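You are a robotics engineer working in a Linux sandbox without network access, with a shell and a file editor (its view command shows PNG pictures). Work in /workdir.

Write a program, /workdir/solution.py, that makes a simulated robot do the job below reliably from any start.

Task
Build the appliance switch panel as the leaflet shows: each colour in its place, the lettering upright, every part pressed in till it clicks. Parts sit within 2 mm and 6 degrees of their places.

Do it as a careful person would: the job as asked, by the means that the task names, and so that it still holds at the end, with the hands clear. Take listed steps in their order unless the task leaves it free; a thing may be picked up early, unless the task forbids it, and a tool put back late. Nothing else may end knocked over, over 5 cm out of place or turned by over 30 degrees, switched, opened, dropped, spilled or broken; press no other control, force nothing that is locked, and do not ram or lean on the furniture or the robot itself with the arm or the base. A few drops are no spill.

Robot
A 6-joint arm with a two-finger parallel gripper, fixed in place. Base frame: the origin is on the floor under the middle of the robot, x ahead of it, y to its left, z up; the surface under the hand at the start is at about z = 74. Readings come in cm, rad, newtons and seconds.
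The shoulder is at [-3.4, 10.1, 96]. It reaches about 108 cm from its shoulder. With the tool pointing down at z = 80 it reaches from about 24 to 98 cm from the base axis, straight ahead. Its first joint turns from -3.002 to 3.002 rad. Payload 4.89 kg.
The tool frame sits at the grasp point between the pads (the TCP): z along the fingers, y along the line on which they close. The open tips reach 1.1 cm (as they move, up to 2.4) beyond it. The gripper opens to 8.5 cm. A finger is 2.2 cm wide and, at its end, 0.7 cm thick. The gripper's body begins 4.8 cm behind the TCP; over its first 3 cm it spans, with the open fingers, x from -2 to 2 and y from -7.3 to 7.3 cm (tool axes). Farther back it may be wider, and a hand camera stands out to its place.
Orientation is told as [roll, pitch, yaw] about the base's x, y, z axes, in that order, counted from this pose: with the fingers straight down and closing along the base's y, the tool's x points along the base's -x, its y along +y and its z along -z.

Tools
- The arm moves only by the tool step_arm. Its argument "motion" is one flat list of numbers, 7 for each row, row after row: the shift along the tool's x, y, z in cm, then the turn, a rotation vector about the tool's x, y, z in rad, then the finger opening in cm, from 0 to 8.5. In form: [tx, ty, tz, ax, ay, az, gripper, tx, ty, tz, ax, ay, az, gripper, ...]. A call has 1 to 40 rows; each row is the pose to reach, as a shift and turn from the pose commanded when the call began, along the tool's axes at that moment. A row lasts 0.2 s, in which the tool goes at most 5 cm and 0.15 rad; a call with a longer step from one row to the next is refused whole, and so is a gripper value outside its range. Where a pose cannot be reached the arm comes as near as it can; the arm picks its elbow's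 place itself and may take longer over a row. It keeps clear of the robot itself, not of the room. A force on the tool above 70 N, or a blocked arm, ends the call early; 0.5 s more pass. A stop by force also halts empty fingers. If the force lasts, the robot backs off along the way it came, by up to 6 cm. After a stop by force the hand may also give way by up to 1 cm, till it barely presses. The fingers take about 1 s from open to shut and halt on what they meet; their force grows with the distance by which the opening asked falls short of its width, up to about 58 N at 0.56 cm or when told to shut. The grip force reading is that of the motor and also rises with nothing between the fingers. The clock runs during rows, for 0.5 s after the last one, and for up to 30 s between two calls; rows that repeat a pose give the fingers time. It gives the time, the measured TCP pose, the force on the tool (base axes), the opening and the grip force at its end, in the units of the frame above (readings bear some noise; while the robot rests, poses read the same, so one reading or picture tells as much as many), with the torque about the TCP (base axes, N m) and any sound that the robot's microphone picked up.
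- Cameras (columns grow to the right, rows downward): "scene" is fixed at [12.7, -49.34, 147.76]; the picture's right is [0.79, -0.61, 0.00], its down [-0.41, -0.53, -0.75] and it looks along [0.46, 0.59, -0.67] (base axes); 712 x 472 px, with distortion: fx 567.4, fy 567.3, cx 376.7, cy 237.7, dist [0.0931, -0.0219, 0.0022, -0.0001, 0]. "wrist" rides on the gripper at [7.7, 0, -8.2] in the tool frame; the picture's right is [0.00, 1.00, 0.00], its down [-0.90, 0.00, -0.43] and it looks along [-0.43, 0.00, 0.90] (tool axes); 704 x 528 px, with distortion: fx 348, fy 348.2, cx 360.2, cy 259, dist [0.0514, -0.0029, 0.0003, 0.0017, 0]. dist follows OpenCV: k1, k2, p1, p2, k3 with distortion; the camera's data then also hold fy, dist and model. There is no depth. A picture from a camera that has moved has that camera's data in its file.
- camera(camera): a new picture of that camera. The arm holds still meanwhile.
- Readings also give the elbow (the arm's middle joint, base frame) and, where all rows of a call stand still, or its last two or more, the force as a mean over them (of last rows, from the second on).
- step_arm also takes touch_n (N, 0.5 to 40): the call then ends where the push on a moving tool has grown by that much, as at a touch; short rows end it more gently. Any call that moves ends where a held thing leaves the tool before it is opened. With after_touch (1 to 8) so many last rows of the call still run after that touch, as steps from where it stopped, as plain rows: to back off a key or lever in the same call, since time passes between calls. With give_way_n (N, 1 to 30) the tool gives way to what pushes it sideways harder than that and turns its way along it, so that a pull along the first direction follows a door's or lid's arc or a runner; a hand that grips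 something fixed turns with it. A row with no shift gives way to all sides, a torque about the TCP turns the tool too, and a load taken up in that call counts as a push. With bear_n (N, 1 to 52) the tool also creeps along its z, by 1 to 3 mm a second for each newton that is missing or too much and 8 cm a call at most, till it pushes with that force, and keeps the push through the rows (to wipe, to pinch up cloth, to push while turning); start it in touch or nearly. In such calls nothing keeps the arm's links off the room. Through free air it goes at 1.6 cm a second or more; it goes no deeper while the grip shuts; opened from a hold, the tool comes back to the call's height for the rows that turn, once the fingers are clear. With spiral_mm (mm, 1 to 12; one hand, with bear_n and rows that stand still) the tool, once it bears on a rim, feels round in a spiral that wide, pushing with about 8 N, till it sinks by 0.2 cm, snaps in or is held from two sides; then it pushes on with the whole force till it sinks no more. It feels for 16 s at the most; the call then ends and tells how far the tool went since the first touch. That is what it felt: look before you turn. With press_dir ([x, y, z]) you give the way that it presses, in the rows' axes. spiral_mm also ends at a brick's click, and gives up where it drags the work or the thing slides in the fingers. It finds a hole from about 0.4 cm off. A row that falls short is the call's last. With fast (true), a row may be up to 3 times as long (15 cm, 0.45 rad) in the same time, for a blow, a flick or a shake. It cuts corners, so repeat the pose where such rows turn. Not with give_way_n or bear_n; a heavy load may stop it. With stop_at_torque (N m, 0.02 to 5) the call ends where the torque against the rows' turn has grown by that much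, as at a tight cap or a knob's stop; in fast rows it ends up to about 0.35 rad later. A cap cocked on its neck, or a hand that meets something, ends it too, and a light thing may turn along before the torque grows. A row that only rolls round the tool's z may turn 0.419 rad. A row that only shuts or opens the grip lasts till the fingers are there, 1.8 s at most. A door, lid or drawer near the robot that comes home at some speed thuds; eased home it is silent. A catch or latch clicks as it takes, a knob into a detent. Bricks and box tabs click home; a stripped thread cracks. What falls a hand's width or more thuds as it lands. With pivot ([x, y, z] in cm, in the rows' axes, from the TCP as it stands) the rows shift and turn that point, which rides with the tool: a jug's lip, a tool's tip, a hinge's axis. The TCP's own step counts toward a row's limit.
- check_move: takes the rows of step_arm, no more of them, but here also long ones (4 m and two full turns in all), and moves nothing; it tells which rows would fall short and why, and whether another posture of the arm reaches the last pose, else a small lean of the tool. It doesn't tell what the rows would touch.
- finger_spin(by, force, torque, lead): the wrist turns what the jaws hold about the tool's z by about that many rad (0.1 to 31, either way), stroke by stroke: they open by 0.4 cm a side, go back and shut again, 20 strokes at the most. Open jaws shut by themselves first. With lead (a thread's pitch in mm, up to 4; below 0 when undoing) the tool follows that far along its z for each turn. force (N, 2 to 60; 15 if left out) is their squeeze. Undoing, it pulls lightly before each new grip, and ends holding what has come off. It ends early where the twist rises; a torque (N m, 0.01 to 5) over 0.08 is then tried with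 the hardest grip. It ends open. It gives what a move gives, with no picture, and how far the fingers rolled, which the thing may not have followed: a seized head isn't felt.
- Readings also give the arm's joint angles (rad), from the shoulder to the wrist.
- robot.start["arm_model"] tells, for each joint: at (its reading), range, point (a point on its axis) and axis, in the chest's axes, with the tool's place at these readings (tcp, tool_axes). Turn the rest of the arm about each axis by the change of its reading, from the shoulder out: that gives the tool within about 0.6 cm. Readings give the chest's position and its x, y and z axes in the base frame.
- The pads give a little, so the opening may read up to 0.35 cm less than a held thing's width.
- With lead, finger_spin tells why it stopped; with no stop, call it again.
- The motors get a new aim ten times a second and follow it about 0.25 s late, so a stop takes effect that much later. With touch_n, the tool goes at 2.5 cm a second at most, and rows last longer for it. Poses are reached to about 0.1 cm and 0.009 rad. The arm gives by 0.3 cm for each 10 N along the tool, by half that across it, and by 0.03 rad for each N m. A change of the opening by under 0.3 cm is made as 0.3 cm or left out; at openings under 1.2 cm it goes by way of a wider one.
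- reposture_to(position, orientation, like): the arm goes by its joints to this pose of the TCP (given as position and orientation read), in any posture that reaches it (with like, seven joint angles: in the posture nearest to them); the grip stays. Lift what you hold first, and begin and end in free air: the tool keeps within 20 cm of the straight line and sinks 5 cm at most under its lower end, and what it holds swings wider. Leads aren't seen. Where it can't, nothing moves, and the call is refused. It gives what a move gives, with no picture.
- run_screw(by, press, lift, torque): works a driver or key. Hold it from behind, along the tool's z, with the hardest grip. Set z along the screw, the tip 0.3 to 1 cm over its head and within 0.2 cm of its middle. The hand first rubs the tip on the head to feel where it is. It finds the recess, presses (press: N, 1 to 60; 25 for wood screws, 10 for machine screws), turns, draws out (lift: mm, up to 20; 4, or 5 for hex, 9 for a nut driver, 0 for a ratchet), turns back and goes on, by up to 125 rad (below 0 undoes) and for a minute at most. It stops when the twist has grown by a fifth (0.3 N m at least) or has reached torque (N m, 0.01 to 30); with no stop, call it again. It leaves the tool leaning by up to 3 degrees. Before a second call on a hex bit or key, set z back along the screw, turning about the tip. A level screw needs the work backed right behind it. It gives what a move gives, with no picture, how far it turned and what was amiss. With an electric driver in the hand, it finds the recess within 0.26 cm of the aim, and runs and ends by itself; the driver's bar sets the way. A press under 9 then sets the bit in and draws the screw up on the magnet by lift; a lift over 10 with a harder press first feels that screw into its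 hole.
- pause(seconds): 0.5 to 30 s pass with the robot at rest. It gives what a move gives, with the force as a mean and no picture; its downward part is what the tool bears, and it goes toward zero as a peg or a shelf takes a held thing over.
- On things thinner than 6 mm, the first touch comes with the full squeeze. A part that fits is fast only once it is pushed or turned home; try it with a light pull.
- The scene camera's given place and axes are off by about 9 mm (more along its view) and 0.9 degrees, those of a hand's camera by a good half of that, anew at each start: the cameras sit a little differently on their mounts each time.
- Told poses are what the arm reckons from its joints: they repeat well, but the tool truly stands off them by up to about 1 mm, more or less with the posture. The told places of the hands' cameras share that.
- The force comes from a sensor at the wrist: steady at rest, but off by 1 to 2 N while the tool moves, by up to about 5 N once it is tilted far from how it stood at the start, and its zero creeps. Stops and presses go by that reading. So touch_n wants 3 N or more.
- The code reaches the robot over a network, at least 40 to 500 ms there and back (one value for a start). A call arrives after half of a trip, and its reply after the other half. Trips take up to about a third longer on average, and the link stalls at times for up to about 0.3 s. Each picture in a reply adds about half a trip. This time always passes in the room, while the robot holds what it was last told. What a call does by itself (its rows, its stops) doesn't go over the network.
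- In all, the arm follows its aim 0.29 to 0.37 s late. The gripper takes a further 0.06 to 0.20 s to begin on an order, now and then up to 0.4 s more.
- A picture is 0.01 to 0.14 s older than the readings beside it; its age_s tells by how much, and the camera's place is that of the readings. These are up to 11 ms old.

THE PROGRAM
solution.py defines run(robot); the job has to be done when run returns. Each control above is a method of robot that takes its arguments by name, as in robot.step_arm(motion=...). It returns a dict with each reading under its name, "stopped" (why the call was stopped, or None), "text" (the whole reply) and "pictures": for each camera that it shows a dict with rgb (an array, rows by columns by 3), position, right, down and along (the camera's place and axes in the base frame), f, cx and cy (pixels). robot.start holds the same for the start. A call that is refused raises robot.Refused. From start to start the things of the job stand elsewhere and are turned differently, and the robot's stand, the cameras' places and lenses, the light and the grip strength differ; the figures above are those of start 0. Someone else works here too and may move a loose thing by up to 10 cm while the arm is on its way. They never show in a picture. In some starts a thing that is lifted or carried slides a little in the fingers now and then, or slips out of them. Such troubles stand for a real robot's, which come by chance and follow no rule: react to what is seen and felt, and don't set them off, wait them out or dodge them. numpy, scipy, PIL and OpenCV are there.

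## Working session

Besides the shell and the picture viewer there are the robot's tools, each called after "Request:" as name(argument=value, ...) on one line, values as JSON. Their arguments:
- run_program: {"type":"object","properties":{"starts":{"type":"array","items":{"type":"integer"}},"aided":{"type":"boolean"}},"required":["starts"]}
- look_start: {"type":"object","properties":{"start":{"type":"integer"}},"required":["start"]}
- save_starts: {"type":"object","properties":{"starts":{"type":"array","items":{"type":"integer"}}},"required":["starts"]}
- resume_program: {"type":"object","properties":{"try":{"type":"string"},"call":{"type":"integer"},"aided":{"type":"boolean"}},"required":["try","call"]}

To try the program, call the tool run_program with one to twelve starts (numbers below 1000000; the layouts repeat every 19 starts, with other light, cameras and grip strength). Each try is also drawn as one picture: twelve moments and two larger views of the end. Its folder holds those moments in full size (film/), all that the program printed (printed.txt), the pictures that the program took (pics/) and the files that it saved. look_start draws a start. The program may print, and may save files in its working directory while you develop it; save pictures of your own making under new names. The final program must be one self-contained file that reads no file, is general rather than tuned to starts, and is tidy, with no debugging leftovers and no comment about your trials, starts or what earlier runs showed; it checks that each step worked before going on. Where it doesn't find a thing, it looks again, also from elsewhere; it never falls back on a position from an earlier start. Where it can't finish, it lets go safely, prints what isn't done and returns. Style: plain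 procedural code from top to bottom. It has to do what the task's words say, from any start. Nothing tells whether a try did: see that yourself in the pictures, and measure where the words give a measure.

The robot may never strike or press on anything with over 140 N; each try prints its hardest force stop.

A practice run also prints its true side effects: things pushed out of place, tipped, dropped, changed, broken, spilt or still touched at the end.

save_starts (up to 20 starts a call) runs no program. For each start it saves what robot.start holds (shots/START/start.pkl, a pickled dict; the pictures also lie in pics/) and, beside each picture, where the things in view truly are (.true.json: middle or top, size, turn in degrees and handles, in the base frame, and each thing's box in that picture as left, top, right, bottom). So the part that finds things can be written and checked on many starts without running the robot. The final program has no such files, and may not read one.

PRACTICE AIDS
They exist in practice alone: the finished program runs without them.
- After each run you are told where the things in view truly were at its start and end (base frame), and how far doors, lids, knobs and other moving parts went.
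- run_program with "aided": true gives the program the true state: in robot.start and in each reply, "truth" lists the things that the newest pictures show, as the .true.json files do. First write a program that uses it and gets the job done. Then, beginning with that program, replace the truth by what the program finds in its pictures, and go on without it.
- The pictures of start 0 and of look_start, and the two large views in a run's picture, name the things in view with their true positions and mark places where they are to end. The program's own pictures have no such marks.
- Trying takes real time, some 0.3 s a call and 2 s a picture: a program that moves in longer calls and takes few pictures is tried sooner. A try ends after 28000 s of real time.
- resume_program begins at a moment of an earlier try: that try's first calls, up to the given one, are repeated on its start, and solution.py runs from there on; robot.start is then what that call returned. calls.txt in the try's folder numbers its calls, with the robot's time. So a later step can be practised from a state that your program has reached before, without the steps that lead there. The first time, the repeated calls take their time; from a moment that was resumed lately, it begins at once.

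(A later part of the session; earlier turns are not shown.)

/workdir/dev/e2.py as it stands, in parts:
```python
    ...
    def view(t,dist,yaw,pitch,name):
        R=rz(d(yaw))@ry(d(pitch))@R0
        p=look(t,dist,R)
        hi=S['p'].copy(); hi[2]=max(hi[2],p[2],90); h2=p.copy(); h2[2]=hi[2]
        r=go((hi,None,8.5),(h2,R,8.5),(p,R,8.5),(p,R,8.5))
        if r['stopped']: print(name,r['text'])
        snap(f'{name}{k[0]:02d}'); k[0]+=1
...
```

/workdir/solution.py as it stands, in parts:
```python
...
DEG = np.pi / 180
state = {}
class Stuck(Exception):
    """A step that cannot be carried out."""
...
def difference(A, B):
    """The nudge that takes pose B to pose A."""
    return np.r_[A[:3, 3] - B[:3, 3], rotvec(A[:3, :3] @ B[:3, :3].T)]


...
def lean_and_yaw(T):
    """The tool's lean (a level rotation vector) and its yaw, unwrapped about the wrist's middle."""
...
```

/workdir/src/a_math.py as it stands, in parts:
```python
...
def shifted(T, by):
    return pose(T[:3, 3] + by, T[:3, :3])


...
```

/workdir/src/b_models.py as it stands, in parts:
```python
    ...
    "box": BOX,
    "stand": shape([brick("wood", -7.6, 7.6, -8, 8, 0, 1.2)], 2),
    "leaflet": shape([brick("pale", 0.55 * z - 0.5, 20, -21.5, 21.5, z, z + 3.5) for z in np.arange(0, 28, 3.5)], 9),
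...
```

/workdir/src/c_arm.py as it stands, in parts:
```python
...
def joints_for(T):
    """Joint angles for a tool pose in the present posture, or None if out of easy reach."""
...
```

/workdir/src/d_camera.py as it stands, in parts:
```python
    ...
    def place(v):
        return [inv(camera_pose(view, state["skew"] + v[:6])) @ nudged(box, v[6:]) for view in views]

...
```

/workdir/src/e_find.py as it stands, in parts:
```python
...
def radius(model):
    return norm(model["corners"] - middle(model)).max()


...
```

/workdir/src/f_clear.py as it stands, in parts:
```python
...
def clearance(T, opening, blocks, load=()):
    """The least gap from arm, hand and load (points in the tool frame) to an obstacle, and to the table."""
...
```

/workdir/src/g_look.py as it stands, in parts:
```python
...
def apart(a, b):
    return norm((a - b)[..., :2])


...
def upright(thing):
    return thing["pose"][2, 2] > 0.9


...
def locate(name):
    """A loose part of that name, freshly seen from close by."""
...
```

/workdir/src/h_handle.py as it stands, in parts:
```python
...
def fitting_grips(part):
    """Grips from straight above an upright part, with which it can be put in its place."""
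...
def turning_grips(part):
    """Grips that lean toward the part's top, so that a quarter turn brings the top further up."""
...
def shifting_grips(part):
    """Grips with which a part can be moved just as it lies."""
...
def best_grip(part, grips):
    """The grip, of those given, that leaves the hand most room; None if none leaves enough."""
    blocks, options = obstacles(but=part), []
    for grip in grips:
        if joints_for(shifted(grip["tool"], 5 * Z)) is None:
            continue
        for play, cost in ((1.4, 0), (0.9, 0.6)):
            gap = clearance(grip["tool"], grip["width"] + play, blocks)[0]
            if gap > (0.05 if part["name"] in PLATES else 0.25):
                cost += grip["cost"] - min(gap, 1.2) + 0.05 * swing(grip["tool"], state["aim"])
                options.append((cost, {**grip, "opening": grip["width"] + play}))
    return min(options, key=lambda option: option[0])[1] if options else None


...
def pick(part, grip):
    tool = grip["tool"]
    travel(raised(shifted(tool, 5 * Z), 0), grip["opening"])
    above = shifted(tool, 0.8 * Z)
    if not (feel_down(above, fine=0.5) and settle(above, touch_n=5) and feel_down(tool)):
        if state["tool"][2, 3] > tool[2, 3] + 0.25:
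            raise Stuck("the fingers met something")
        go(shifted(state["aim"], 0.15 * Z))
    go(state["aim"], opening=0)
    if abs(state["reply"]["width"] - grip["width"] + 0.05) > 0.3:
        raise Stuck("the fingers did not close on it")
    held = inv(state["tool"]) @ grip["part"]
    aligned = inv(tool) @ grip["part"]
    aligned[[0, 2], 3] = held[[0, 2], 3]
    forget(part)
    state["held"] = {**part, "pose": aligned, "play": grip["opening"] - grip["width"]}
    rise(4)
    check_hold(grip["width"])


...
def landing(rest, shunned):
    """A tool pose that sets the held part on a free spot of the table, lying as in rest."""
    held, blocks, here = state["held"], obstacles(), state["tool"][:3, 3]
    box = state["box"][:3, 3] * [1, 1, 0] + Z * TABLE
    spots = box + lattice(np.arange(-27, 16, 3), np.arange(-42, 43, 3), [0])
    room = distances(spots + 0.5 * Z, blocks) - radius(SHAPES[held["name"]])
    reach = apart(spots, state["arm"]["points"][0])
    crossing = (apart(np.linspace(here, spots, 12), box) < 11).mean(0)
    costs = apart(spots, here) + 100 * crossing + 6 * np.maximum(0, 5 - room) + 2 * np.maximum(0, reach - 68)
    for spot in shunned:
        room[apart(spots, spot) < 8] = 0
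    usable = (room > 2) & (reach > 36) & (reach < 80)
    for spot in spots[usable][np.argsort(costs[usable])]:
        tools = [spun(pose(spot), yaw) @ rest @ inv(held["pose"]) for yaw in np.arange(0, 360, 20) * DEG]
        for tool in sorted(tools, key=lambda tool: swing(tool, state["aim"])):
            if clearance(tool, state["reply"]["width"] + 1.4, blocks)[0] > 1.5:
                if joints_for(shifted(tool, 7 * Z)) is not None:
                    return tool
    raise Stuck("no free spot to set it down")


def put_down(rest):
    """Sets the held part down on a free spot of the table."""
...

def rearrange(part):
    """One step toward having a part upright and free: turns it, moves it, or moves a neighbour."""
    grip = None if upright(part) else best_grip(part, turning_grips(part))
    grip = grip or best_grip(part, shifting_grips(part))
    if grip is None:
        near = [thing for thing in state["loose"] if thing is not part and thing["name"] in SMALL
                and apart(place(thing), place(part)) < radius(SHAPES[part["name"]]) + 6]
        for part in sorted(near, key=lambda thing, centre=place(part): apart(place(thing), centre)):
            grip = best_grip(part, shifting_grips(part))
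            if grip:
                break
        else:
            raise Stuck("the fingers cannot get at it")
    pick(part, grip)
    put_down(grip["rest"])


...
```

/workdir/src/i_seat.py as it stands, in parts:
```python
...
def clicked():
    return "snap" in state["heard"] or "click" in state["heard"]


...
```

View /tmp/m.png

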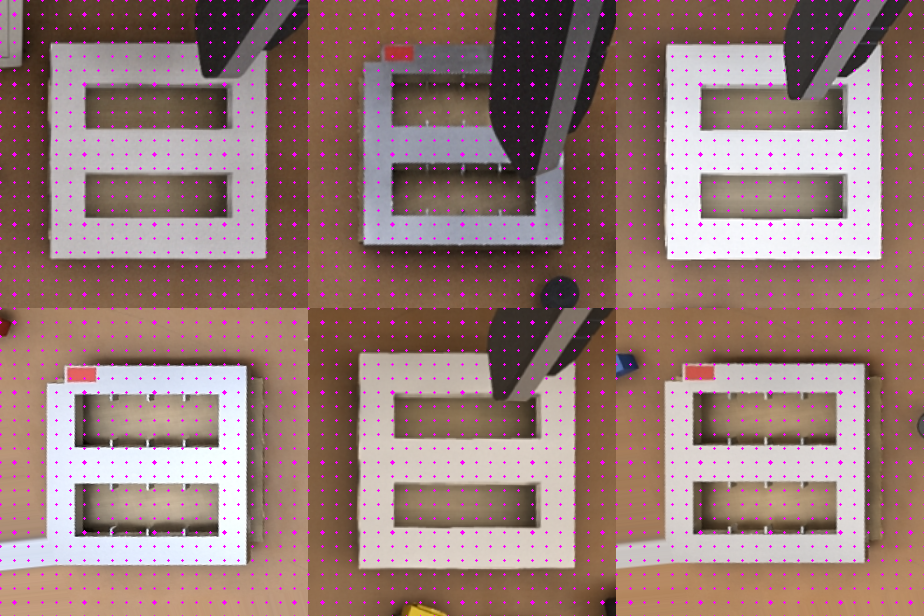

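```bash
cd /workdir; sed -i 's/brick("wood", -7.6, 7.6, -8, 8, 0, 1.2)/brick("wood", -6.3, 6.3, -8.2, 8.2, 0, 1.0)/' src/b_models.py
sed -i 's/travel(raised(shifted(tool, 5 \* Z), 0), grip/travel(shifted(tool, 5 * Z), grip/' src/h_handle.py
cat > dev/hook.py <<'E'


# ======== dev hook
import pickle as _pk, time as _tm, traceback as _tb
np.set_printoptions(precision=2, suppress=True, linewidth=200)
_N = {'pic': 0, 'calls': 0, 'dump': 0}
def _p(*a): print(f"[{state['reply'].get('time',0):.0f} p{_N['pic']}]", *a)
def _d(D): return np.r_[D[:3], D[3:] / DEG].round(2)
def _rel(T): return (T[:3, 3] - state['box'][:3, 3]).round(2) if 'box' in state else T[:3, 3]
def _wrap(name):
    def deco(f):
        old = globals()[name]
        globals()[name] = lambda *a, **k: f(old, *a, **k)
    return deco
def _dump(tag, view, **more):
    _N['dump'] += 1
    v = {k: x for k, x in view.items() if k not in ('image', 'evidence', 'free')}
    v['rgb'] = cv2.imencode('.png', v['rgb'])[1]
    st = {k: x for k, x in state.items() if k not in ('robot', 'reply')}
    _pk.dump(dict(view=v, state=st, width=state['reply']['width'], **more), open(f"d{_N['pic']:03d}_{tag}.pkl", 'wb'))
@_wrap('take_view')
def _(f):
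    _N['pic'] += 1; v = f(); _N['view'] = v
    if 'box' in state: _dump('view', v)
    return v
@_wrap('move')
def _(f, *a, **k):
    _N['calls'] += 1; r = f(*a, **k); R = state['reply']
    if R.get('heard') or (not r and 'as was asked' not in R['stopped']) or 'bear_n' in k: _p('    move', R.get('heard'), R['stopped'], 'F', R['wrist_force'], 'w', R['width'], _rel(state['tool']))
    if 'bear_n' in k: print(R['text'].split('chest axes')[1])
    return r
@_wrap('find_box')
def _(f):
    f(); _p('box', state['box'][:3, 3], _d(state['skew']))
@_wrap('survey')
def _(f):
    f(); _p('survey', [(t['name'], *_rel(t['pose'])[:2].round().astype(int).tolist()) for t in state['loose'] + state['fixed'] if 'home' not in t])
@_wrap('locate')
def _(f, name):
    n = _N['pic']; t = f(name); _p(' locate', name, _rel(t['pose']), 'up', t['pose'][2, :3], 'match %.2f sight %.2f' % (t['match'], t['sight']), np.array(t.get('lights', [])), 'pics', _N['pic'] - n); return t
@_wrap('pick')
def _(f, part, g):
    try: f(part, g)
    finally: _p(' pick', part['name'], (lean_and_yaw(g['tool']) / DEG).round(), 'w %.2f/%.2f open %.1f' % (state['reply']['width'], g['width'], g['opening']), 'rest' in g)
@_wrap('feel_down')
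def _(f, T, **k):
    r = f(T, **k)
    if not r: _p('   touch', _d(difference(state['tool'], T)), 'F', state['reply']['wrist_force'])
    return r
@_wrap('find_held')
def _(f, view):
    e = state['held']['pose']; T, m = f(view); _p('  held', _d(difference(T, e)), 'match %.2f' % m); return T, m
@_wrap('line_up')
def _(f, home, panel):
    g = f(home, panel); _N['goal'] = g; P = g @ state['held']['pose']; _p('  panel', (_rel(P) - home).round(2), 'lean', (lean_and_yaw(g) / DEG).round(1)); return g
@_wrap('push')
def _(f, lowest, limit):
    m = globals()['move']; L = [(round(state['tool'][2, 3] - lowest, 2), state['reply']['wrist_force'])]
    def mm(*a, **k):
        r = m(*a, **k); L.append((round(state['tool'][2, 3] - lowest, 2), state['reply']['wrist_force'][2])); return r
    globals()['move'] = mm; a = state['tool']
    try: f(lowest, limit)
    finally: globals()['move'] = m
    _p('  push', str(L).replace('np.float64', '').replace(' ', ''), 'click' if clicked() else 'NOCLICK', _d(difference(state['tool'], _N['goal']))[:2], state['reply']['wrist_force'])
@_wrap('recover')
def _(f):
    _p(' RECOVER held', state['held'] and state['held']['name'], state['reply']['width'], _rel(state['tool'])); f()
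@_wrap('fit_part')
def _(f, name, home):
    _p('STEP', name); return f(name, home)
def _init(self, *a): _p(' STUCK', *a, [x.name for x in _tb.extract_stack()[-9:-1] if x.name not in ('_', '<lambda>')])
Stuck.__init__ = _init
@_wrap('run')
def _(f, robot):
    t = _tm.time()
    try: f(robot)
    finally: _p('END calls', _N['calls'], 'real', round(_tm.time() - t), 'cpu', round(_tm.process_time()), state['reply'].get('stops so far'))
E
cat > dev/build.sh <<'E'
#!/bin/sh
cd /workdir; if [ "$1" = final ]; then cat src/[a-z]_*.py > solution.py; else cat src/[a-z]_*.py dev/hook.py > solution.py; fi; python -m py_compile solution.py && wc -l solution.py
E
chmod +x dev/build.sh; dev/build.sh
```

```text
1526 solution.py
```

Request:
run_program(starts=[0])

```text
start 0: the program ran to its end; ended at 1345 s after 779 calls; force stops 0; side effects: none; picture: runs/009_start0/film.png
truly, at the start (base frame, cm): cable grommet middle [59.4, 26.5, 75.0], turned 12.0 degrees; cable grommet middle [63.6, -7.5, 75.0], turned -97.0 degrees; earth terminal block middle [73.7, 34.8, 74.7], turned 65.0 degrees; neutral terminal block middle [54.6, 29.3, 74.7], turned 67.0 degrees; grid frame middle [61.5, 41.0, 75.6], turned -90.0 degrees; oven switch module middle [74.8, 9.4, 75.2], turned 7.0 degrees; hob switch module middle [50.1, 8.5, 75.2], turned 103.0 degrees; fridge switch module middle [50.4, 0.9, 75.2], turned 41.0 degrees; dishwasher switch module middle [57.6, -11.1, 75.2], turned 162.0 degrees; dimmer module middle [46.9, -17.4, 75.2], turned -86.0 degrees; fan module middle [77.2, 2.1, 75.2], turned -50.0 degrees; microwave switch module middle [51.1, 20.9, 75.2], turned -41.0 degrees; fuse module middle [51.9, -23.9, 75.2], turned -97.0 degrees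; cover plate middle [78.5, -12.0, 75.6], turned -90.0 degrees; fuse carrier middle [41.6, 16.6, 74.9], turned -98.0 degrees; control knob middle [76.4, 58.1, 74.7], turned -164.0 degrees
truly, at the end (base frame, cm): cable grommet middle [60.5, 8.6, 75.7], turned 78.0 degrees; cable grommet middle [60.5, 13.4, 75.7], turned -172.0 degrees; earth terminal block middle [65.5, 13.8, 76.2], turned 90.0 degrees; neutral terminal block middle [65.5, 8.2, 76.2], turned 90.0 degrees; grid frame middle [62.5, 11.0, 79.1], turned -90.0 degrees; oven switch module middle [77.5, 11.1, 75.2], turned 10.0 degrees; hob switch module middle [50.1, 8.5, 75.2], turned 103.0 degrees; fridge switch module middle [50.4, 0.9, 75.2], turned 41.0 degrees; dishwasher switch module middle [57.6, -11.1, 75.2], turned 162.0 degrees; dimmer module middle [46.9, -17.4, 75.2], turned -86.0 degrees; fan module middle [77.2, 2.1, 75.2], turned -50.0 degrees; microwave switch module middle [51.1, 20.9, 75.2], turned -41.0 degrees; fuse module middle [51.9, -23.9, 75.2], turned -97.0 degrees; cover plate middle [78.5, -12.0, 75.6], turned -90.0 degrees; fuse carrier middle [41.6, 16.6, 74.9], turned -98.0 degrees; control knob middle [76.4, 58.1, 74.7], turned -164.0 degrees
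  0.2 ] F [-0.9, 0.1, 0.7]
[1115 p59]  locate oven [14.71  0.02  1.23] up [-0.   -1.    0.03] match 0.83 sight 1.00 [] pics 1
[1131 p59]  pick oven [-0. -0. 11.] w 4.22/4.20 open 5.6 True
[1136 p59]    touch [ 0.09  0.04  0.32  0.03 -0.17 -0.03] F [-0.3, -0.4, -0.1]
[1141 p60]  locate oven [14.84  0.03  1.23] up [ 0.   -1.    0.03] match 0.84 sight 1.00 [] pics 1
[1156 p60]  pick oven [0. 0. 9.] w 4.22/4.20 open 5.6 True
[1162 p60]    touch [ 0.08 -0.    0.31  0.12 -0.04 -0.2 ] F [-0.2, -0.1, 0.3]
[1165 p60]  STUCK it could not be set upright ['<module>', 'run', 'fit_part', 'fetch']
[1165 p60]  RECOVER held None 5.62 [14.61 -0.07  8.  ]
[1169 p61]  locate oven [14.79 -0.04  1.23] up [ 0.   -1.    0.03] match 0.78 sight 1.00 [] pics 1
[1184 p61]  pick oven [ 0.  0. 10.] w 4.22/4.20 open 5.6 True
[1190 p61]    touch [ 0.02  0.04  0.3  -0.2  -0.2   0.2 ] F [-0.3, -0.8, 0.0]
[1195 p62]  locate oven [14.72  0.03  1.23] up [ 0.   -1.    0.03] match 0.78 sight 1.00 [] pics 1
[1211 p62]  pick oven [ 0.  0. 10.] w 4.22/4.20 open 5.6 True
[1216 p62]    touch [ 0.05 -0.04  0.32  0.16  0.06  0.03] F [-0.4, -0.6, -0.3]
[1221 p63]  locate oven [14.71 -0.05  1.23] up [ 0.   -1.    0.03] match 0.80 sight 1.00 [] pics 1
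[1237 p63]  pick oven [0. 0. 9.] w 4.22/4.20 open 5.6 True
[1242 p63]    touch [0.05 0.02 0.32 0.05 0.06 0.31] F [-0.4, -0.7, -0.1]
[1247 p64]  locate oven [14.77 -0.01  1.23] up [-0.   -1.    0.03] match 0.84 sight 1.00 [] pics 1
[1263 p64]  pick oven [-0. -0. 11.] w 4.22/4.20 open 5.6 True
[1268 p64]    touch [-0.01  0.03  0.32  0.22 -0.24  0.31] F [-0.3, -0.6, -0.5]
[1273 p65]  locate oven [14.69  0.    1.23] up [ 0.   -1.    0.03] match 0.77 sight 1.00 [] pics 1
[1286 p65]  pick oven [ 0.  0. 10.] w 4.22/4.20 open 5.6 True
[1292 p65]    touch [ 0.    0.03  0.33 -0.17 -0.03 -0.09] F [0.1, -0.8, -0.3]
[1297 p66]  locate oven [14.68  0.04  1.23] up [ 0.   -1.    0.03] match 0.76 sight 1.00 [] pics 1
[1308 p66]  pick oven [0. 0. 9.] w 4.22/4.20 open 5.6 True
[1313 p66]    touch [ 0.03 -0.07  0.32  0.27  0.11 -0.09] F [-0.3, -0.3, -0.2]
[1318 p67]  locate oven [14.78 -0.08  1.23] up [ 0.   -1.    0.03] match 0.82 sight 1.00 [] pics 1
[1334 p67]  pick oven [ 0.  0. 10.] w 4.22/4.20 open 5.6 True
[1339 p67]    touch [ 0.06  0.05  0.32  0.13 -0.06  0.03] F [-0.4, -0.4, 0.1]
[1342 p67]  STUCK it could not be set upright ['<module>', 'run', 'fit_part', 'fetch']
Not done: the oven, because it could not be set upright.
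[1345 p67] END calls 712 real 781 cpu 55 None
```

```bash
cd /workdir; head -75 runs/009_start0/printed.txt | cut -c1-330; wc -l src/*; ls runs/009_start0 | head -5; head -30 runs/009_start0/calls.txt
```

```text
[28 p7] box [62.42 11.11 73.98] [ 0.13  0.42  0.22  0.   -0.12  0.2 ]
[54 p15] survey [('cover', 16, -23), ('frame', -1, 30), ('dimmer', -16, -29), ('fuse', -10, -34), ('hob', -12, -3), ('fridge', -12, -10), ('carrier', -21, 6), ('microwave', -12, 10), ('neutral block', -8, 18), ('knob', 14, 47), ('grommet', -3, 15), ('knob', 3, 14), ('earth block', 11, 24), ('dishwasher', -5, -22), ('oven', 12, -
[54 p15] STEP grommet
[64 p16]  locate grommet [  1.17 -18.53   0.02] up [-0. -0.  1.] match 0.84 sight 1.00 [] pics 1
[79 p16]  pick grommet [ -0.   0. -13.] w 2.47/2.50 open 3.9 False
[82 p17]   held [-0.02  0.   -0.01 -0.01 -0.05 -0.  ] match 0.73
[82 p17]   panel [ 0.02 -0.01 -0.02] lean [  0.1   0.  -89.9]
[92 p17]    touch [-0.05 -0.03  0.29  0.1  -0.03  0.27] F [-0.2, -0.3, 0.4]
[96 p17]     move snap None F [-8.2, -0.1, 32.3] w 2.47 [-1.96  2.38  4.21]
[98 p17]   push [((0.31),[-0.2,-0.3,0.4]),((0.3),7.4),((0.28),17.4),((0.27),24.4),((0.18),32.3),((0.19),0.4)] click [ 0.01 -0.04] [-0.2, 0.0, 0.4]
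[100 p17] STEP grommet
[106 p18]  locate grommet [-3.05 15.42  0.02] up [ 0. -0.  1.] match 0.91 sight 1.00 [] pics 1
[121 p18]  pick grommet [-0. -0. 24.] w 2.43/2.50 open 3.9 False
[124 p19]   held [ 0.02  0.01 -0.01  0.   -0.09 -0.  ] match 0.94
[124 p19]   panel [ 0.   -0.01  0.01] lean [-0.1  0.  90.1]
[136 p19]     move snap None F [-4.9, -1.6, 20.0] w 2.43 [-1.98 -2.38  4.22]
[137 p19]   push [((0.28),[-0.9,0.0,4.6]),((0.26),14.6),((0.14),20.0),((0.14),0.4)] click [ 0.02 -0.01] [0.4, 0.2, 0.4]
[140 p19] STEP earth block
[144 p20]  locate earth block [11.23 23.79  0.02] up [ 0. -0.  1.] match 0.93 sight 1.00 [] pics 1
[155 p20]  pick earth block [ 0.  0. 65.] w 1.22/1.20 open 2.6 False
[158 p21]   held [ 0.02  0.   -0.01  0.02 -0.01  0.04] match 0.96
[158 p21]   panel [ 0.   -0.03  0.02] lean [ 0.   0.  90.1]
[167 p21]     move snap None F [-5.3, -0.2, 18.2] w 1.22 [3.01 2.8  4.59]
[168 p21]   push [((0.24),[0.1,-0.6,4.1]),((0.22),10.6),((0.13),18.2),((0.13),0.1)] click [0.   0.01] [-0.3, -0.2, 0.1]
[171 p21] STEP neutral block
[175 p22]  locate neutral block [-7.91 18.24  0.02] up [ 0. -0.  1.] match 0.88 sight 1.00 [] pics 1
[191 p22]  pick neutral block [ 0. -0. 67.] w 1.22/1.20 open 2.6 False
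[194 p23]   held [-0.01  0.01 -0.01  0.01 -0.05  0.1 ] match 0.91
[194 p23]   panel [-0.01 -0.02  0.03] lean [-0.   0.  90.2]
[204 p23]     move snap None F [-4.2, 0.0, 13.0] w 1.22 [ 3.03 -2.76  4.51]
[205 p23]   push [((0.23),[-1.2,0.2,4.2]),((0.12),13.0),((0.12),-0.2)] click [ 0.02 -0.  ] [0.0, -0.3, -0.2]
[208 p23] STEP frame
[212 p24]  locate frame [-1.   29.99  1.19] up [0.   0.01 1.  ] match 0.85 sight 1.00 [] pics 1
[228 p24]  pick frame [ 0. -0. 90.] w 3.53/3.52 open 4.9 False
[231 p25]   held [ 0.06  0.01 -0.08 -0.19  0.16  0.04] match 0.85
[231 p25]   panel [ 0.01 -0.03  0.  ] lean [ 0.2 -0.2 90.1]
[246 p25]   push [((0.29),[-1.1,-0.1,4.5]),((0.28),14.0),((0.28),21.0),((0.1),27.0),((-0.23),26.3),((-0.21),0.3)] NOCLICK [0.03 0.01] [-0.8, 0.3, 0.3]
[262 p25]    touch [ 0.04 -0.01  0.3   0.11  0.23  0.02] F [-0.3, -0.3, -0.1]
[267 p25]     move snap None F [-11.6, 0.3, 37.9] w 0.0 [ 0.01 -0.02  7.89]
[269 p25]   push [((0.4),[-0.3,-0.3,-0.1]),((0.39),9.3),((0.38),16.4),((0.37),23.2),((0.36),32.8),((0.26),37.9),((0.28),0.3)] click [-0.   -0.11] [-0.2, 0.5, 0.3]
[270 p25] STEP oven
[273 p26]  locate oven [12.06 -1.65  1.23] up [ 0.   -1.    0.03] match 0.80 sight 1.00 [] pics 1
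[289 p26]  pick oven [0. 0. 7.] w 4.22/4.20 open 5.6 True
[294 p26]    touch [ 0.01  0.02  0.27  0.16 -0.24  0.2 ] F [-0.3, 0.4, -0.5]
[299 p27]  locate oven [14.75  0.02  1.23] up [-0.   -1.    0.03] match 0.83 sight 1.00 [] pics 1
[312 p27]  pick oven [-0. -0. 10.] w 4.22/4.20 open 5.6 True
[318 p27]    touch [ 0.1   0.05  0.3   0.01 -0.08  0.2 ] F [-0.2, 0.2, -0.2]
[323 p28]  locate oven [14.83  0.04  1.23] up [ 0.   -1.    0.03] match 0.84 sight 1.00 [] pics 1
[337 p28]  pick oven [ 0.  0. 10.] w 4.22/4.20 open 5.6 True
[343 p28]    touch [ 0.07 -0.04  0.32  0.2   0.21  0.2 ] F [-0.5, -0.3, 0.0]
[348 p29]  locate oven [14.77 -0.07  1.23] up [ 0.   -1.    0.03] match 0.82 sight 1.00 [] pics 1
[363 p29]  pick oven [ 0.  0. 11.] w 4.22/4.20 open 5.6 True
[368 p29]    touch [ 0.1   0.09  0.3   0.07  0.26 -0.03] F [-0.2, -0.2, 0.0]
[373 p30]  locate oven [14.75  0.04  1.23] up [-0.   -1.    0.03] match 0.77 sight 1.00 [] pics 1
[389 p30]  pick oven [-0. -0.  9.] w 4.22/4.20 open 5.6 True
[394 p30]    touch [ 0.06 -0.03  0.33 -0.08 -0.19 -0.2 ] F [0.4, 0.1, 0.1]
[399 p31]  locate oven [14.76 -0.05  1.23] up [ 0.   -1.    0.03] match 0.79 sight 1.00 [] pics 1
[414 p31]  pick oven [ 0.  0. 10.] w 4.22/4.20 open 5.6 True
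[420 p31]    touch [ 0.02 -0.08  0.32 -0.16 -0.06 -0.2 ] F [-0.1, -0.2, -0.2]
[424 p32]  locate oven [14.74 -0.06  1.23] up [ 0.   -1.    0.04] match 0.83 sight 1.00 [] pics 1
[436 p32]  pick oven [ 0.  0. 10.] w 4.22/4.20 open 5.6 True
[441 p32]    touch [ 0.01 -0.04  0.28  0.14 -0.14  0.31] F [0.1, -0.2, 0.1]
[444 p32]  STUCK it could not be set upright ['<module>', 'run', 'fit_part', 'fetch']
[444 p32]  RECOVER held None 5.62 [14.63 -0.09  8.02]
[448 p33]  locate oven [14.72 -0.06  1.23] up [ 0.   -1.    0.03] match 0.84 sight 1.00 [] pics 1
[464 p33]  pick oven [ 0.  0. 10.] w 4.22/4.20 open 5.6 True
[469 p33]    touch [-0.01  0.08  0.29  0.12 -0.05  0.2 ] F [-0.1, 0.3, -0.1]
[474 p34]  locate oven [14.75  0.05  1.23] up [ 0.   -1.    0.03] match 0.79 sight 1.00 [] pics 1
[486 p34]  pick oven [ 0.  0. 11.] w 4.22/4.20 open 5.6 True
[491 p34]    touch [ 0.06  0.1   0.3   0.22 -0.27  0.08] F [0.3, 0.1, 0.1]
[496 p35]  locate oven [14.74  0.08  1.23] up [ 0.   -1.    0.03] match 0.83 sight 1.00 [] pics 1
[512 p35]  pick oven [0. 0. 9.] w 4.22/4.20 open 5.6 True
[517 p35]    touch [ 0.02  0.05  0.29  0.05 -0.26  0.08] F [0.2, 0.0, 0.1]
[522 p36]  locate oven [14.76  0.01  1.23] up [ 0.   -1.    0.03] match 0.74 sight 1.00 [] pics 1
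[537 p36]  pick oven [ 0.  0. 10.] w 4.22/4.20 open 5.6 True
   78 src/a_math.py
  150 src/b_models.py
  109 src/c_arm.py
  215 src/d_camera.py
  257 src/e_find.py
   92 src/f_clear.py
  180 src/g_look.py
  206 src/h_handle.py
  162 src/i_seat.py
 1449 total
calls.txt
d008_view.pkl
d009_view.pkl
d010_view.pkl
d011_view.pkl
1 3.7 s step_arm
2 3.8 s camera
3 7.0 s step_arm
4 7.1 s camera
5 11.2 s step_arm
6 11.4 s camera
7 14.6 s step_arm
8 14.7 s camera
9 20.4 s step_arm
10 20.6 s camera
11 24.6 s step_arm
12 24.8 s camera
13 27.6 s step_arm
14 27.7 s camera
15 34.2 s step_arm
16 34.3 s camera
17 37.0 s step_arm
18 37.1 s camera
19 39.8 s step_arm
20 39.9 s camera
21 42.6 s step_arm
22 42.7 s camera
23 45.8 s step_arm
24 45.9 s camera
25 48.5 s step_arm
26 48.6 s camera
27 51.3 s step_arm
28 51.4 s camera
29 54.1 s step_arm
30 54.2 s camera
```

```bash
cd /workdir; python - <<'E'
s=open('src/h_handle.py').read()
s=s.replace('''options.append((cost, {**grip, "opening": grip["width"] + play}))
    return min(options, key=lambda option: option[0])[1] if options else None
''','''options.append((cost, {**grip, "opening": grip["width"] + play, "gap": gap}))
    return min(options, key=lambda option: option[0])[1] if options else None


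def next_grip(part):
    """The grip that gets on with the job: for fitting if the part is upright, else for turning it."""
    return best_grip(part, fitting_grips(part) if upright(part) else turning_grips(part))
''')
s=s.replace('''            if clearance(tool, state["reply"]["width"] + 1.4, blocks)[0] > 1.5:
                if joints_for(shifted(tool, 7 * Z)) is not None:
                    return tool
''','''            if clearance(tool, state["reply"]["width"] + 1.4, blocks)[0] < 1.5 or joints_for(shifted(tool, 7 * Z)) is None:
                continue
            grip = next_grip({**held, "pose": tool @ held["pose"]})
            if grip and grip["gap"] > 1:
                return tool
''')
a=s.index('def rearrange')
s=s[:a]+'''def make_room(part):
    """Moves a part that cannot be gripped as needed to a better spot, or else one of its neighbours."""
    near = [thing for thing in state["loose"] if thing is part or thing["name"] in SMALL
            and apart(place(thing), place(part)) < radius(SHAPES[part["name"]]) + 6]
    for thing in sorted(near, key=lambda thing: apart(place(thing), place(part))):
        grip = best_grip(thing, shifting_grips(thing))
        if grip:
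            pick(thing, grip)
            return put_down(grip["rest"])
    raise Stuck("the fingers cannot get at it")


def fetch(name):
    """Gets a part of that name into the hand, held for fitting."""
    for _ in range(6):
        part = locate(name)
        grip = next_grip(part)
        if grip is None:
            make_room(part)
            continue
        pick(part, grip)
        if upright(part):
            return
        put_down(grip["rest"])
    raise Stuck("it could not be set upright")


'''
open('src/h_handle.py','w').write(s)
E
python dev/plan.py | tail -8; dev/build.sh
```

```text
12 ['earth block:shift(r93 [18. 38.])', 'fridge:shift(r84 [ 17. -42.])', 'microwave:shift(r80 [19. -8.])'] 2.1
13 ['microwave:shift(r69 [14.  8.])'] 1.6
14 ['dishwasher:shift(r42 [-15.  -8.])'] 1.5
15 ['dimmer:shift(r30 [-21.  -4.])'] 1.5
16 ['hob:shift(r46 [-16.  -4.])', 'fuse:shift(r79 [13. 14.])'] 1.8
17 ['grommet:shift(r94 [17. 41.])', 'dishwasher:shift(r79 [17. -2.])', 'fuse:shift(r79 [15.  8.])'] 3.6
18 ['microwave:shift(r33 [-19. -14.])'] 1.5
19 ['oven:shift(r69 [12. -2.])', 'hob:shift(r45 [-12.  -2.])', 'fan:shift(r71 [15. -9.])'] 2.2
1532 solution.py
```

Request:
run_program(starts=[0])

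```text
start 0: the program ran to its end; ended at 1441 s after 822 calls; force stops 0; side effects: none; picture: runs/010_start0/film.png
truly, at the start (base frame, cm): cable grommet middle [59.4, 26.5, 75.0], turned 12.0 degrees; cable grommet middle [63.6, -7.5, 75.0], turned -97.0 degrees; earth terminal block middle [73.7, 34.8, 74.7], turned 65.0 degrees; neutral terminal block middle [54.6, 29.3, 74.7], turned 67.0 degrees; grid frame middle [61.5, 41.0, 75.6], turned -90.0 degrees; oven switch module middle [74.8, 9.4, 75.2], turned 7.0 degrees; hob switch module middle [50.1, 8.5, 75.2], turned 103.0 degrees; fridge switch module middle [50.4, 0.9, 75.2], turned 41.0 degrees; dishwasher switch module middle [57.6, -11.1, 75.2], turned 162.0 degrees; dimmer module middle [46.9, -17.4, 75.2], turned -86.0 degrees; fan module middle [77.2, 2.1, 75.2], turned -50.0 degrees; microwave switch module middle [51.1, 20.9, 75.2], turned -41.0 degrees; fuse module middle [51.9, -23.9, 75.2], turned -97.0 degrees; cover plate middle [78.5, -12.0, 75.6], turned -90.0 degrees; fuse carrier middle [41.6, 16.6, 74.9], turned -98.0 degrees; control knob middle [76.4, 58.1, 74.7], turned -164.0 degrees
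truly, at the end (base frame, cm): oven switch module middle [65.6, 14.8, 79.3], turned -90.0 degrees; hob switch module middle [65.6, 12.3, 79.3], turned -90.0 degrees; fridge switch module middle [65.6, 9.7, 79.3], turned -90.0 degrees; dishwasher switch module middle [65.6, 7.2, 79.3], turned -90.0 degrees; dimmer module middle [59.4, 14.8, 79.6], turned -90.0 degrees; fan module middle [59.4, 12.3, 79.6], turned -90.0 degrees; microwave switch module middle [59.4, 9.7, 79.3], turned -90.0 degrees; fuse module middle [59.4, 7.2, 79.1], turned -90.0 degrees; cover plate middle [62.5, 11.0, 80.1], turned -90.0 degrees; fuse carrier middle [59.4, 7.2, 80.6], turned -90.0 degrees; control knob middle [59.4, 12.3, 81.5], turned -107.0 degrees; control knob middle [59.4, 14.8, 81.5], turned -145.0 degrees
ush [((0.51),[-0.1,-1.1,0.8]),((0.49),9.2),((0.48),16.3),((0.47),23.1),((0.39),31.2),((0.39),0.3)] click [ 0.   -0.19] [-1.9, -2.9, 0.3]
[1314 p96] STEP knob
[1318 p97]  locate knob [13.91 47.1   0.02] up [-0.  0.  1.] match 0.72 sight 1.00 [] pics 1
[1333 p97]  pick knob [ 0.  0. 33.] w 2.09/2.10 open 3.5 False
[1337 p98]   held [ 0.21  0.01 -0.37  0.   -0.05  0.  ] match 0.74
[1337 p98]   panel [ 0.02 -0.04  0.13] lean [ 0.   0.  90.1]
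[1346 p98]    touch [ 0.02 -0.03  1.28  0.27 -0.01  0.13] F [0.3, -1.0, -0.1]
[1348 p99]   held [-0.    0.    0.   -0.   -0.02 -0.  ] match 0.89
[1348 p99]   panel [ 0.01 -0.06  0.14] lean [-0.  -0.  90.1]
[1356 p99]    touch [ 0.05 -0.09  1.15 -0.17  0.18  0.36] F [-0.1, -0.6, 0.0]
[1360 p99]     move None stopped in row 2: it sank and bears again, or is held from two sides; the commanded pose is now the measured one F [-0.5, -1.0, 0.7] w 2.09 [-3.01  1.29  9.8 ]
: [[1.0, 0.0, 0.0], [0.0, 1.0, 0.0], [0.0, 0.0, 1.0]]
stopped in row 2: it sank and bears again, or is held from two sides; the commanded pose is now the measured one
[1364 p99]     move snap None F [-6.8, -0.9, 22.8] w 2.09 [-3.03  1.25  9.68]
[1365 p99]   push [((0.5),[-0.5,-1.0,0.7]),((0.48),9.4),((0.47),16.7),((0.38),22.8),((0.38),0.3)] click [ 0.03 -0.18] [0.0, -0.9, 0.3]
[1368 p99] STEP carrier
[1372 p100]  locate carrier [-20.88   5.67   0.02] up [ 0. -0.  1.] match 0.53 sight 1.00 [] pics 1
[1384 p100]  pick carrier [ 0.  0. 82.] w 2.39/2.38 open 3.8 False
[1386 p101]   held [ 0.26  0.    0.11 -0.02  6.49  0.11] match 0.70
[1388 p102]   held [0.   0.01 0.   0.   0.01 0.05] match 0.75
[1388 p102]   panel [ 0.04 -0.03  0.13] lean [ 6.5  0.  90.2]
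[1396 p102]    touch [ 0.01 -0.07  0.84 -0.57 -0.01 -0.04] F [-1.1, -3.0, -0.5]
[1399 p103]   held [-0.08  0.    0.07 -0.   -0.67  0.1 ] match 0.67
[1399 p103]   panel [ 0.03 -0.03  0.12] lean [ 5.8  0.  90.3]
[1408 p103]    touch [ 0.   -0.08  0.64  0.26 -0.1  -0.16] F [-1.3, -1.0, 1.0]
[1416 p103]   push [((0.66),[-1.3,-1.0,1.0]),((0.58),7.1),((0.53),14.2),((0.4),19.6),((0.34),28.5),((0.29),34.2),((-0.03),35.5),((-0.01),2.2)] NOCLICK [ 0.  -0.1] [-0.2, -0.7, 2.2]
[1431 p103]    touch [ 0.01  0.08  0.79 -0.    0.29  0.01] F [-0.4, -0.8, 0.4]
[1435 p103]     move snap None F [-5.5, 3.8, 18.8] w 0.0 [-3.07 -3.53  9.96]
[1436 p103]   push [((0.89),[-0.4,-0.8,0.4]),((0.87),7.1),((0.78),15.5),((0.73),21.8),((0.31),18.8),((0.34),0.7)] click [-0.02  0.36] [-0.4, 0.2, 0.7]
[1441 p103] END calls 719 real 1225 cpu 213 None
```

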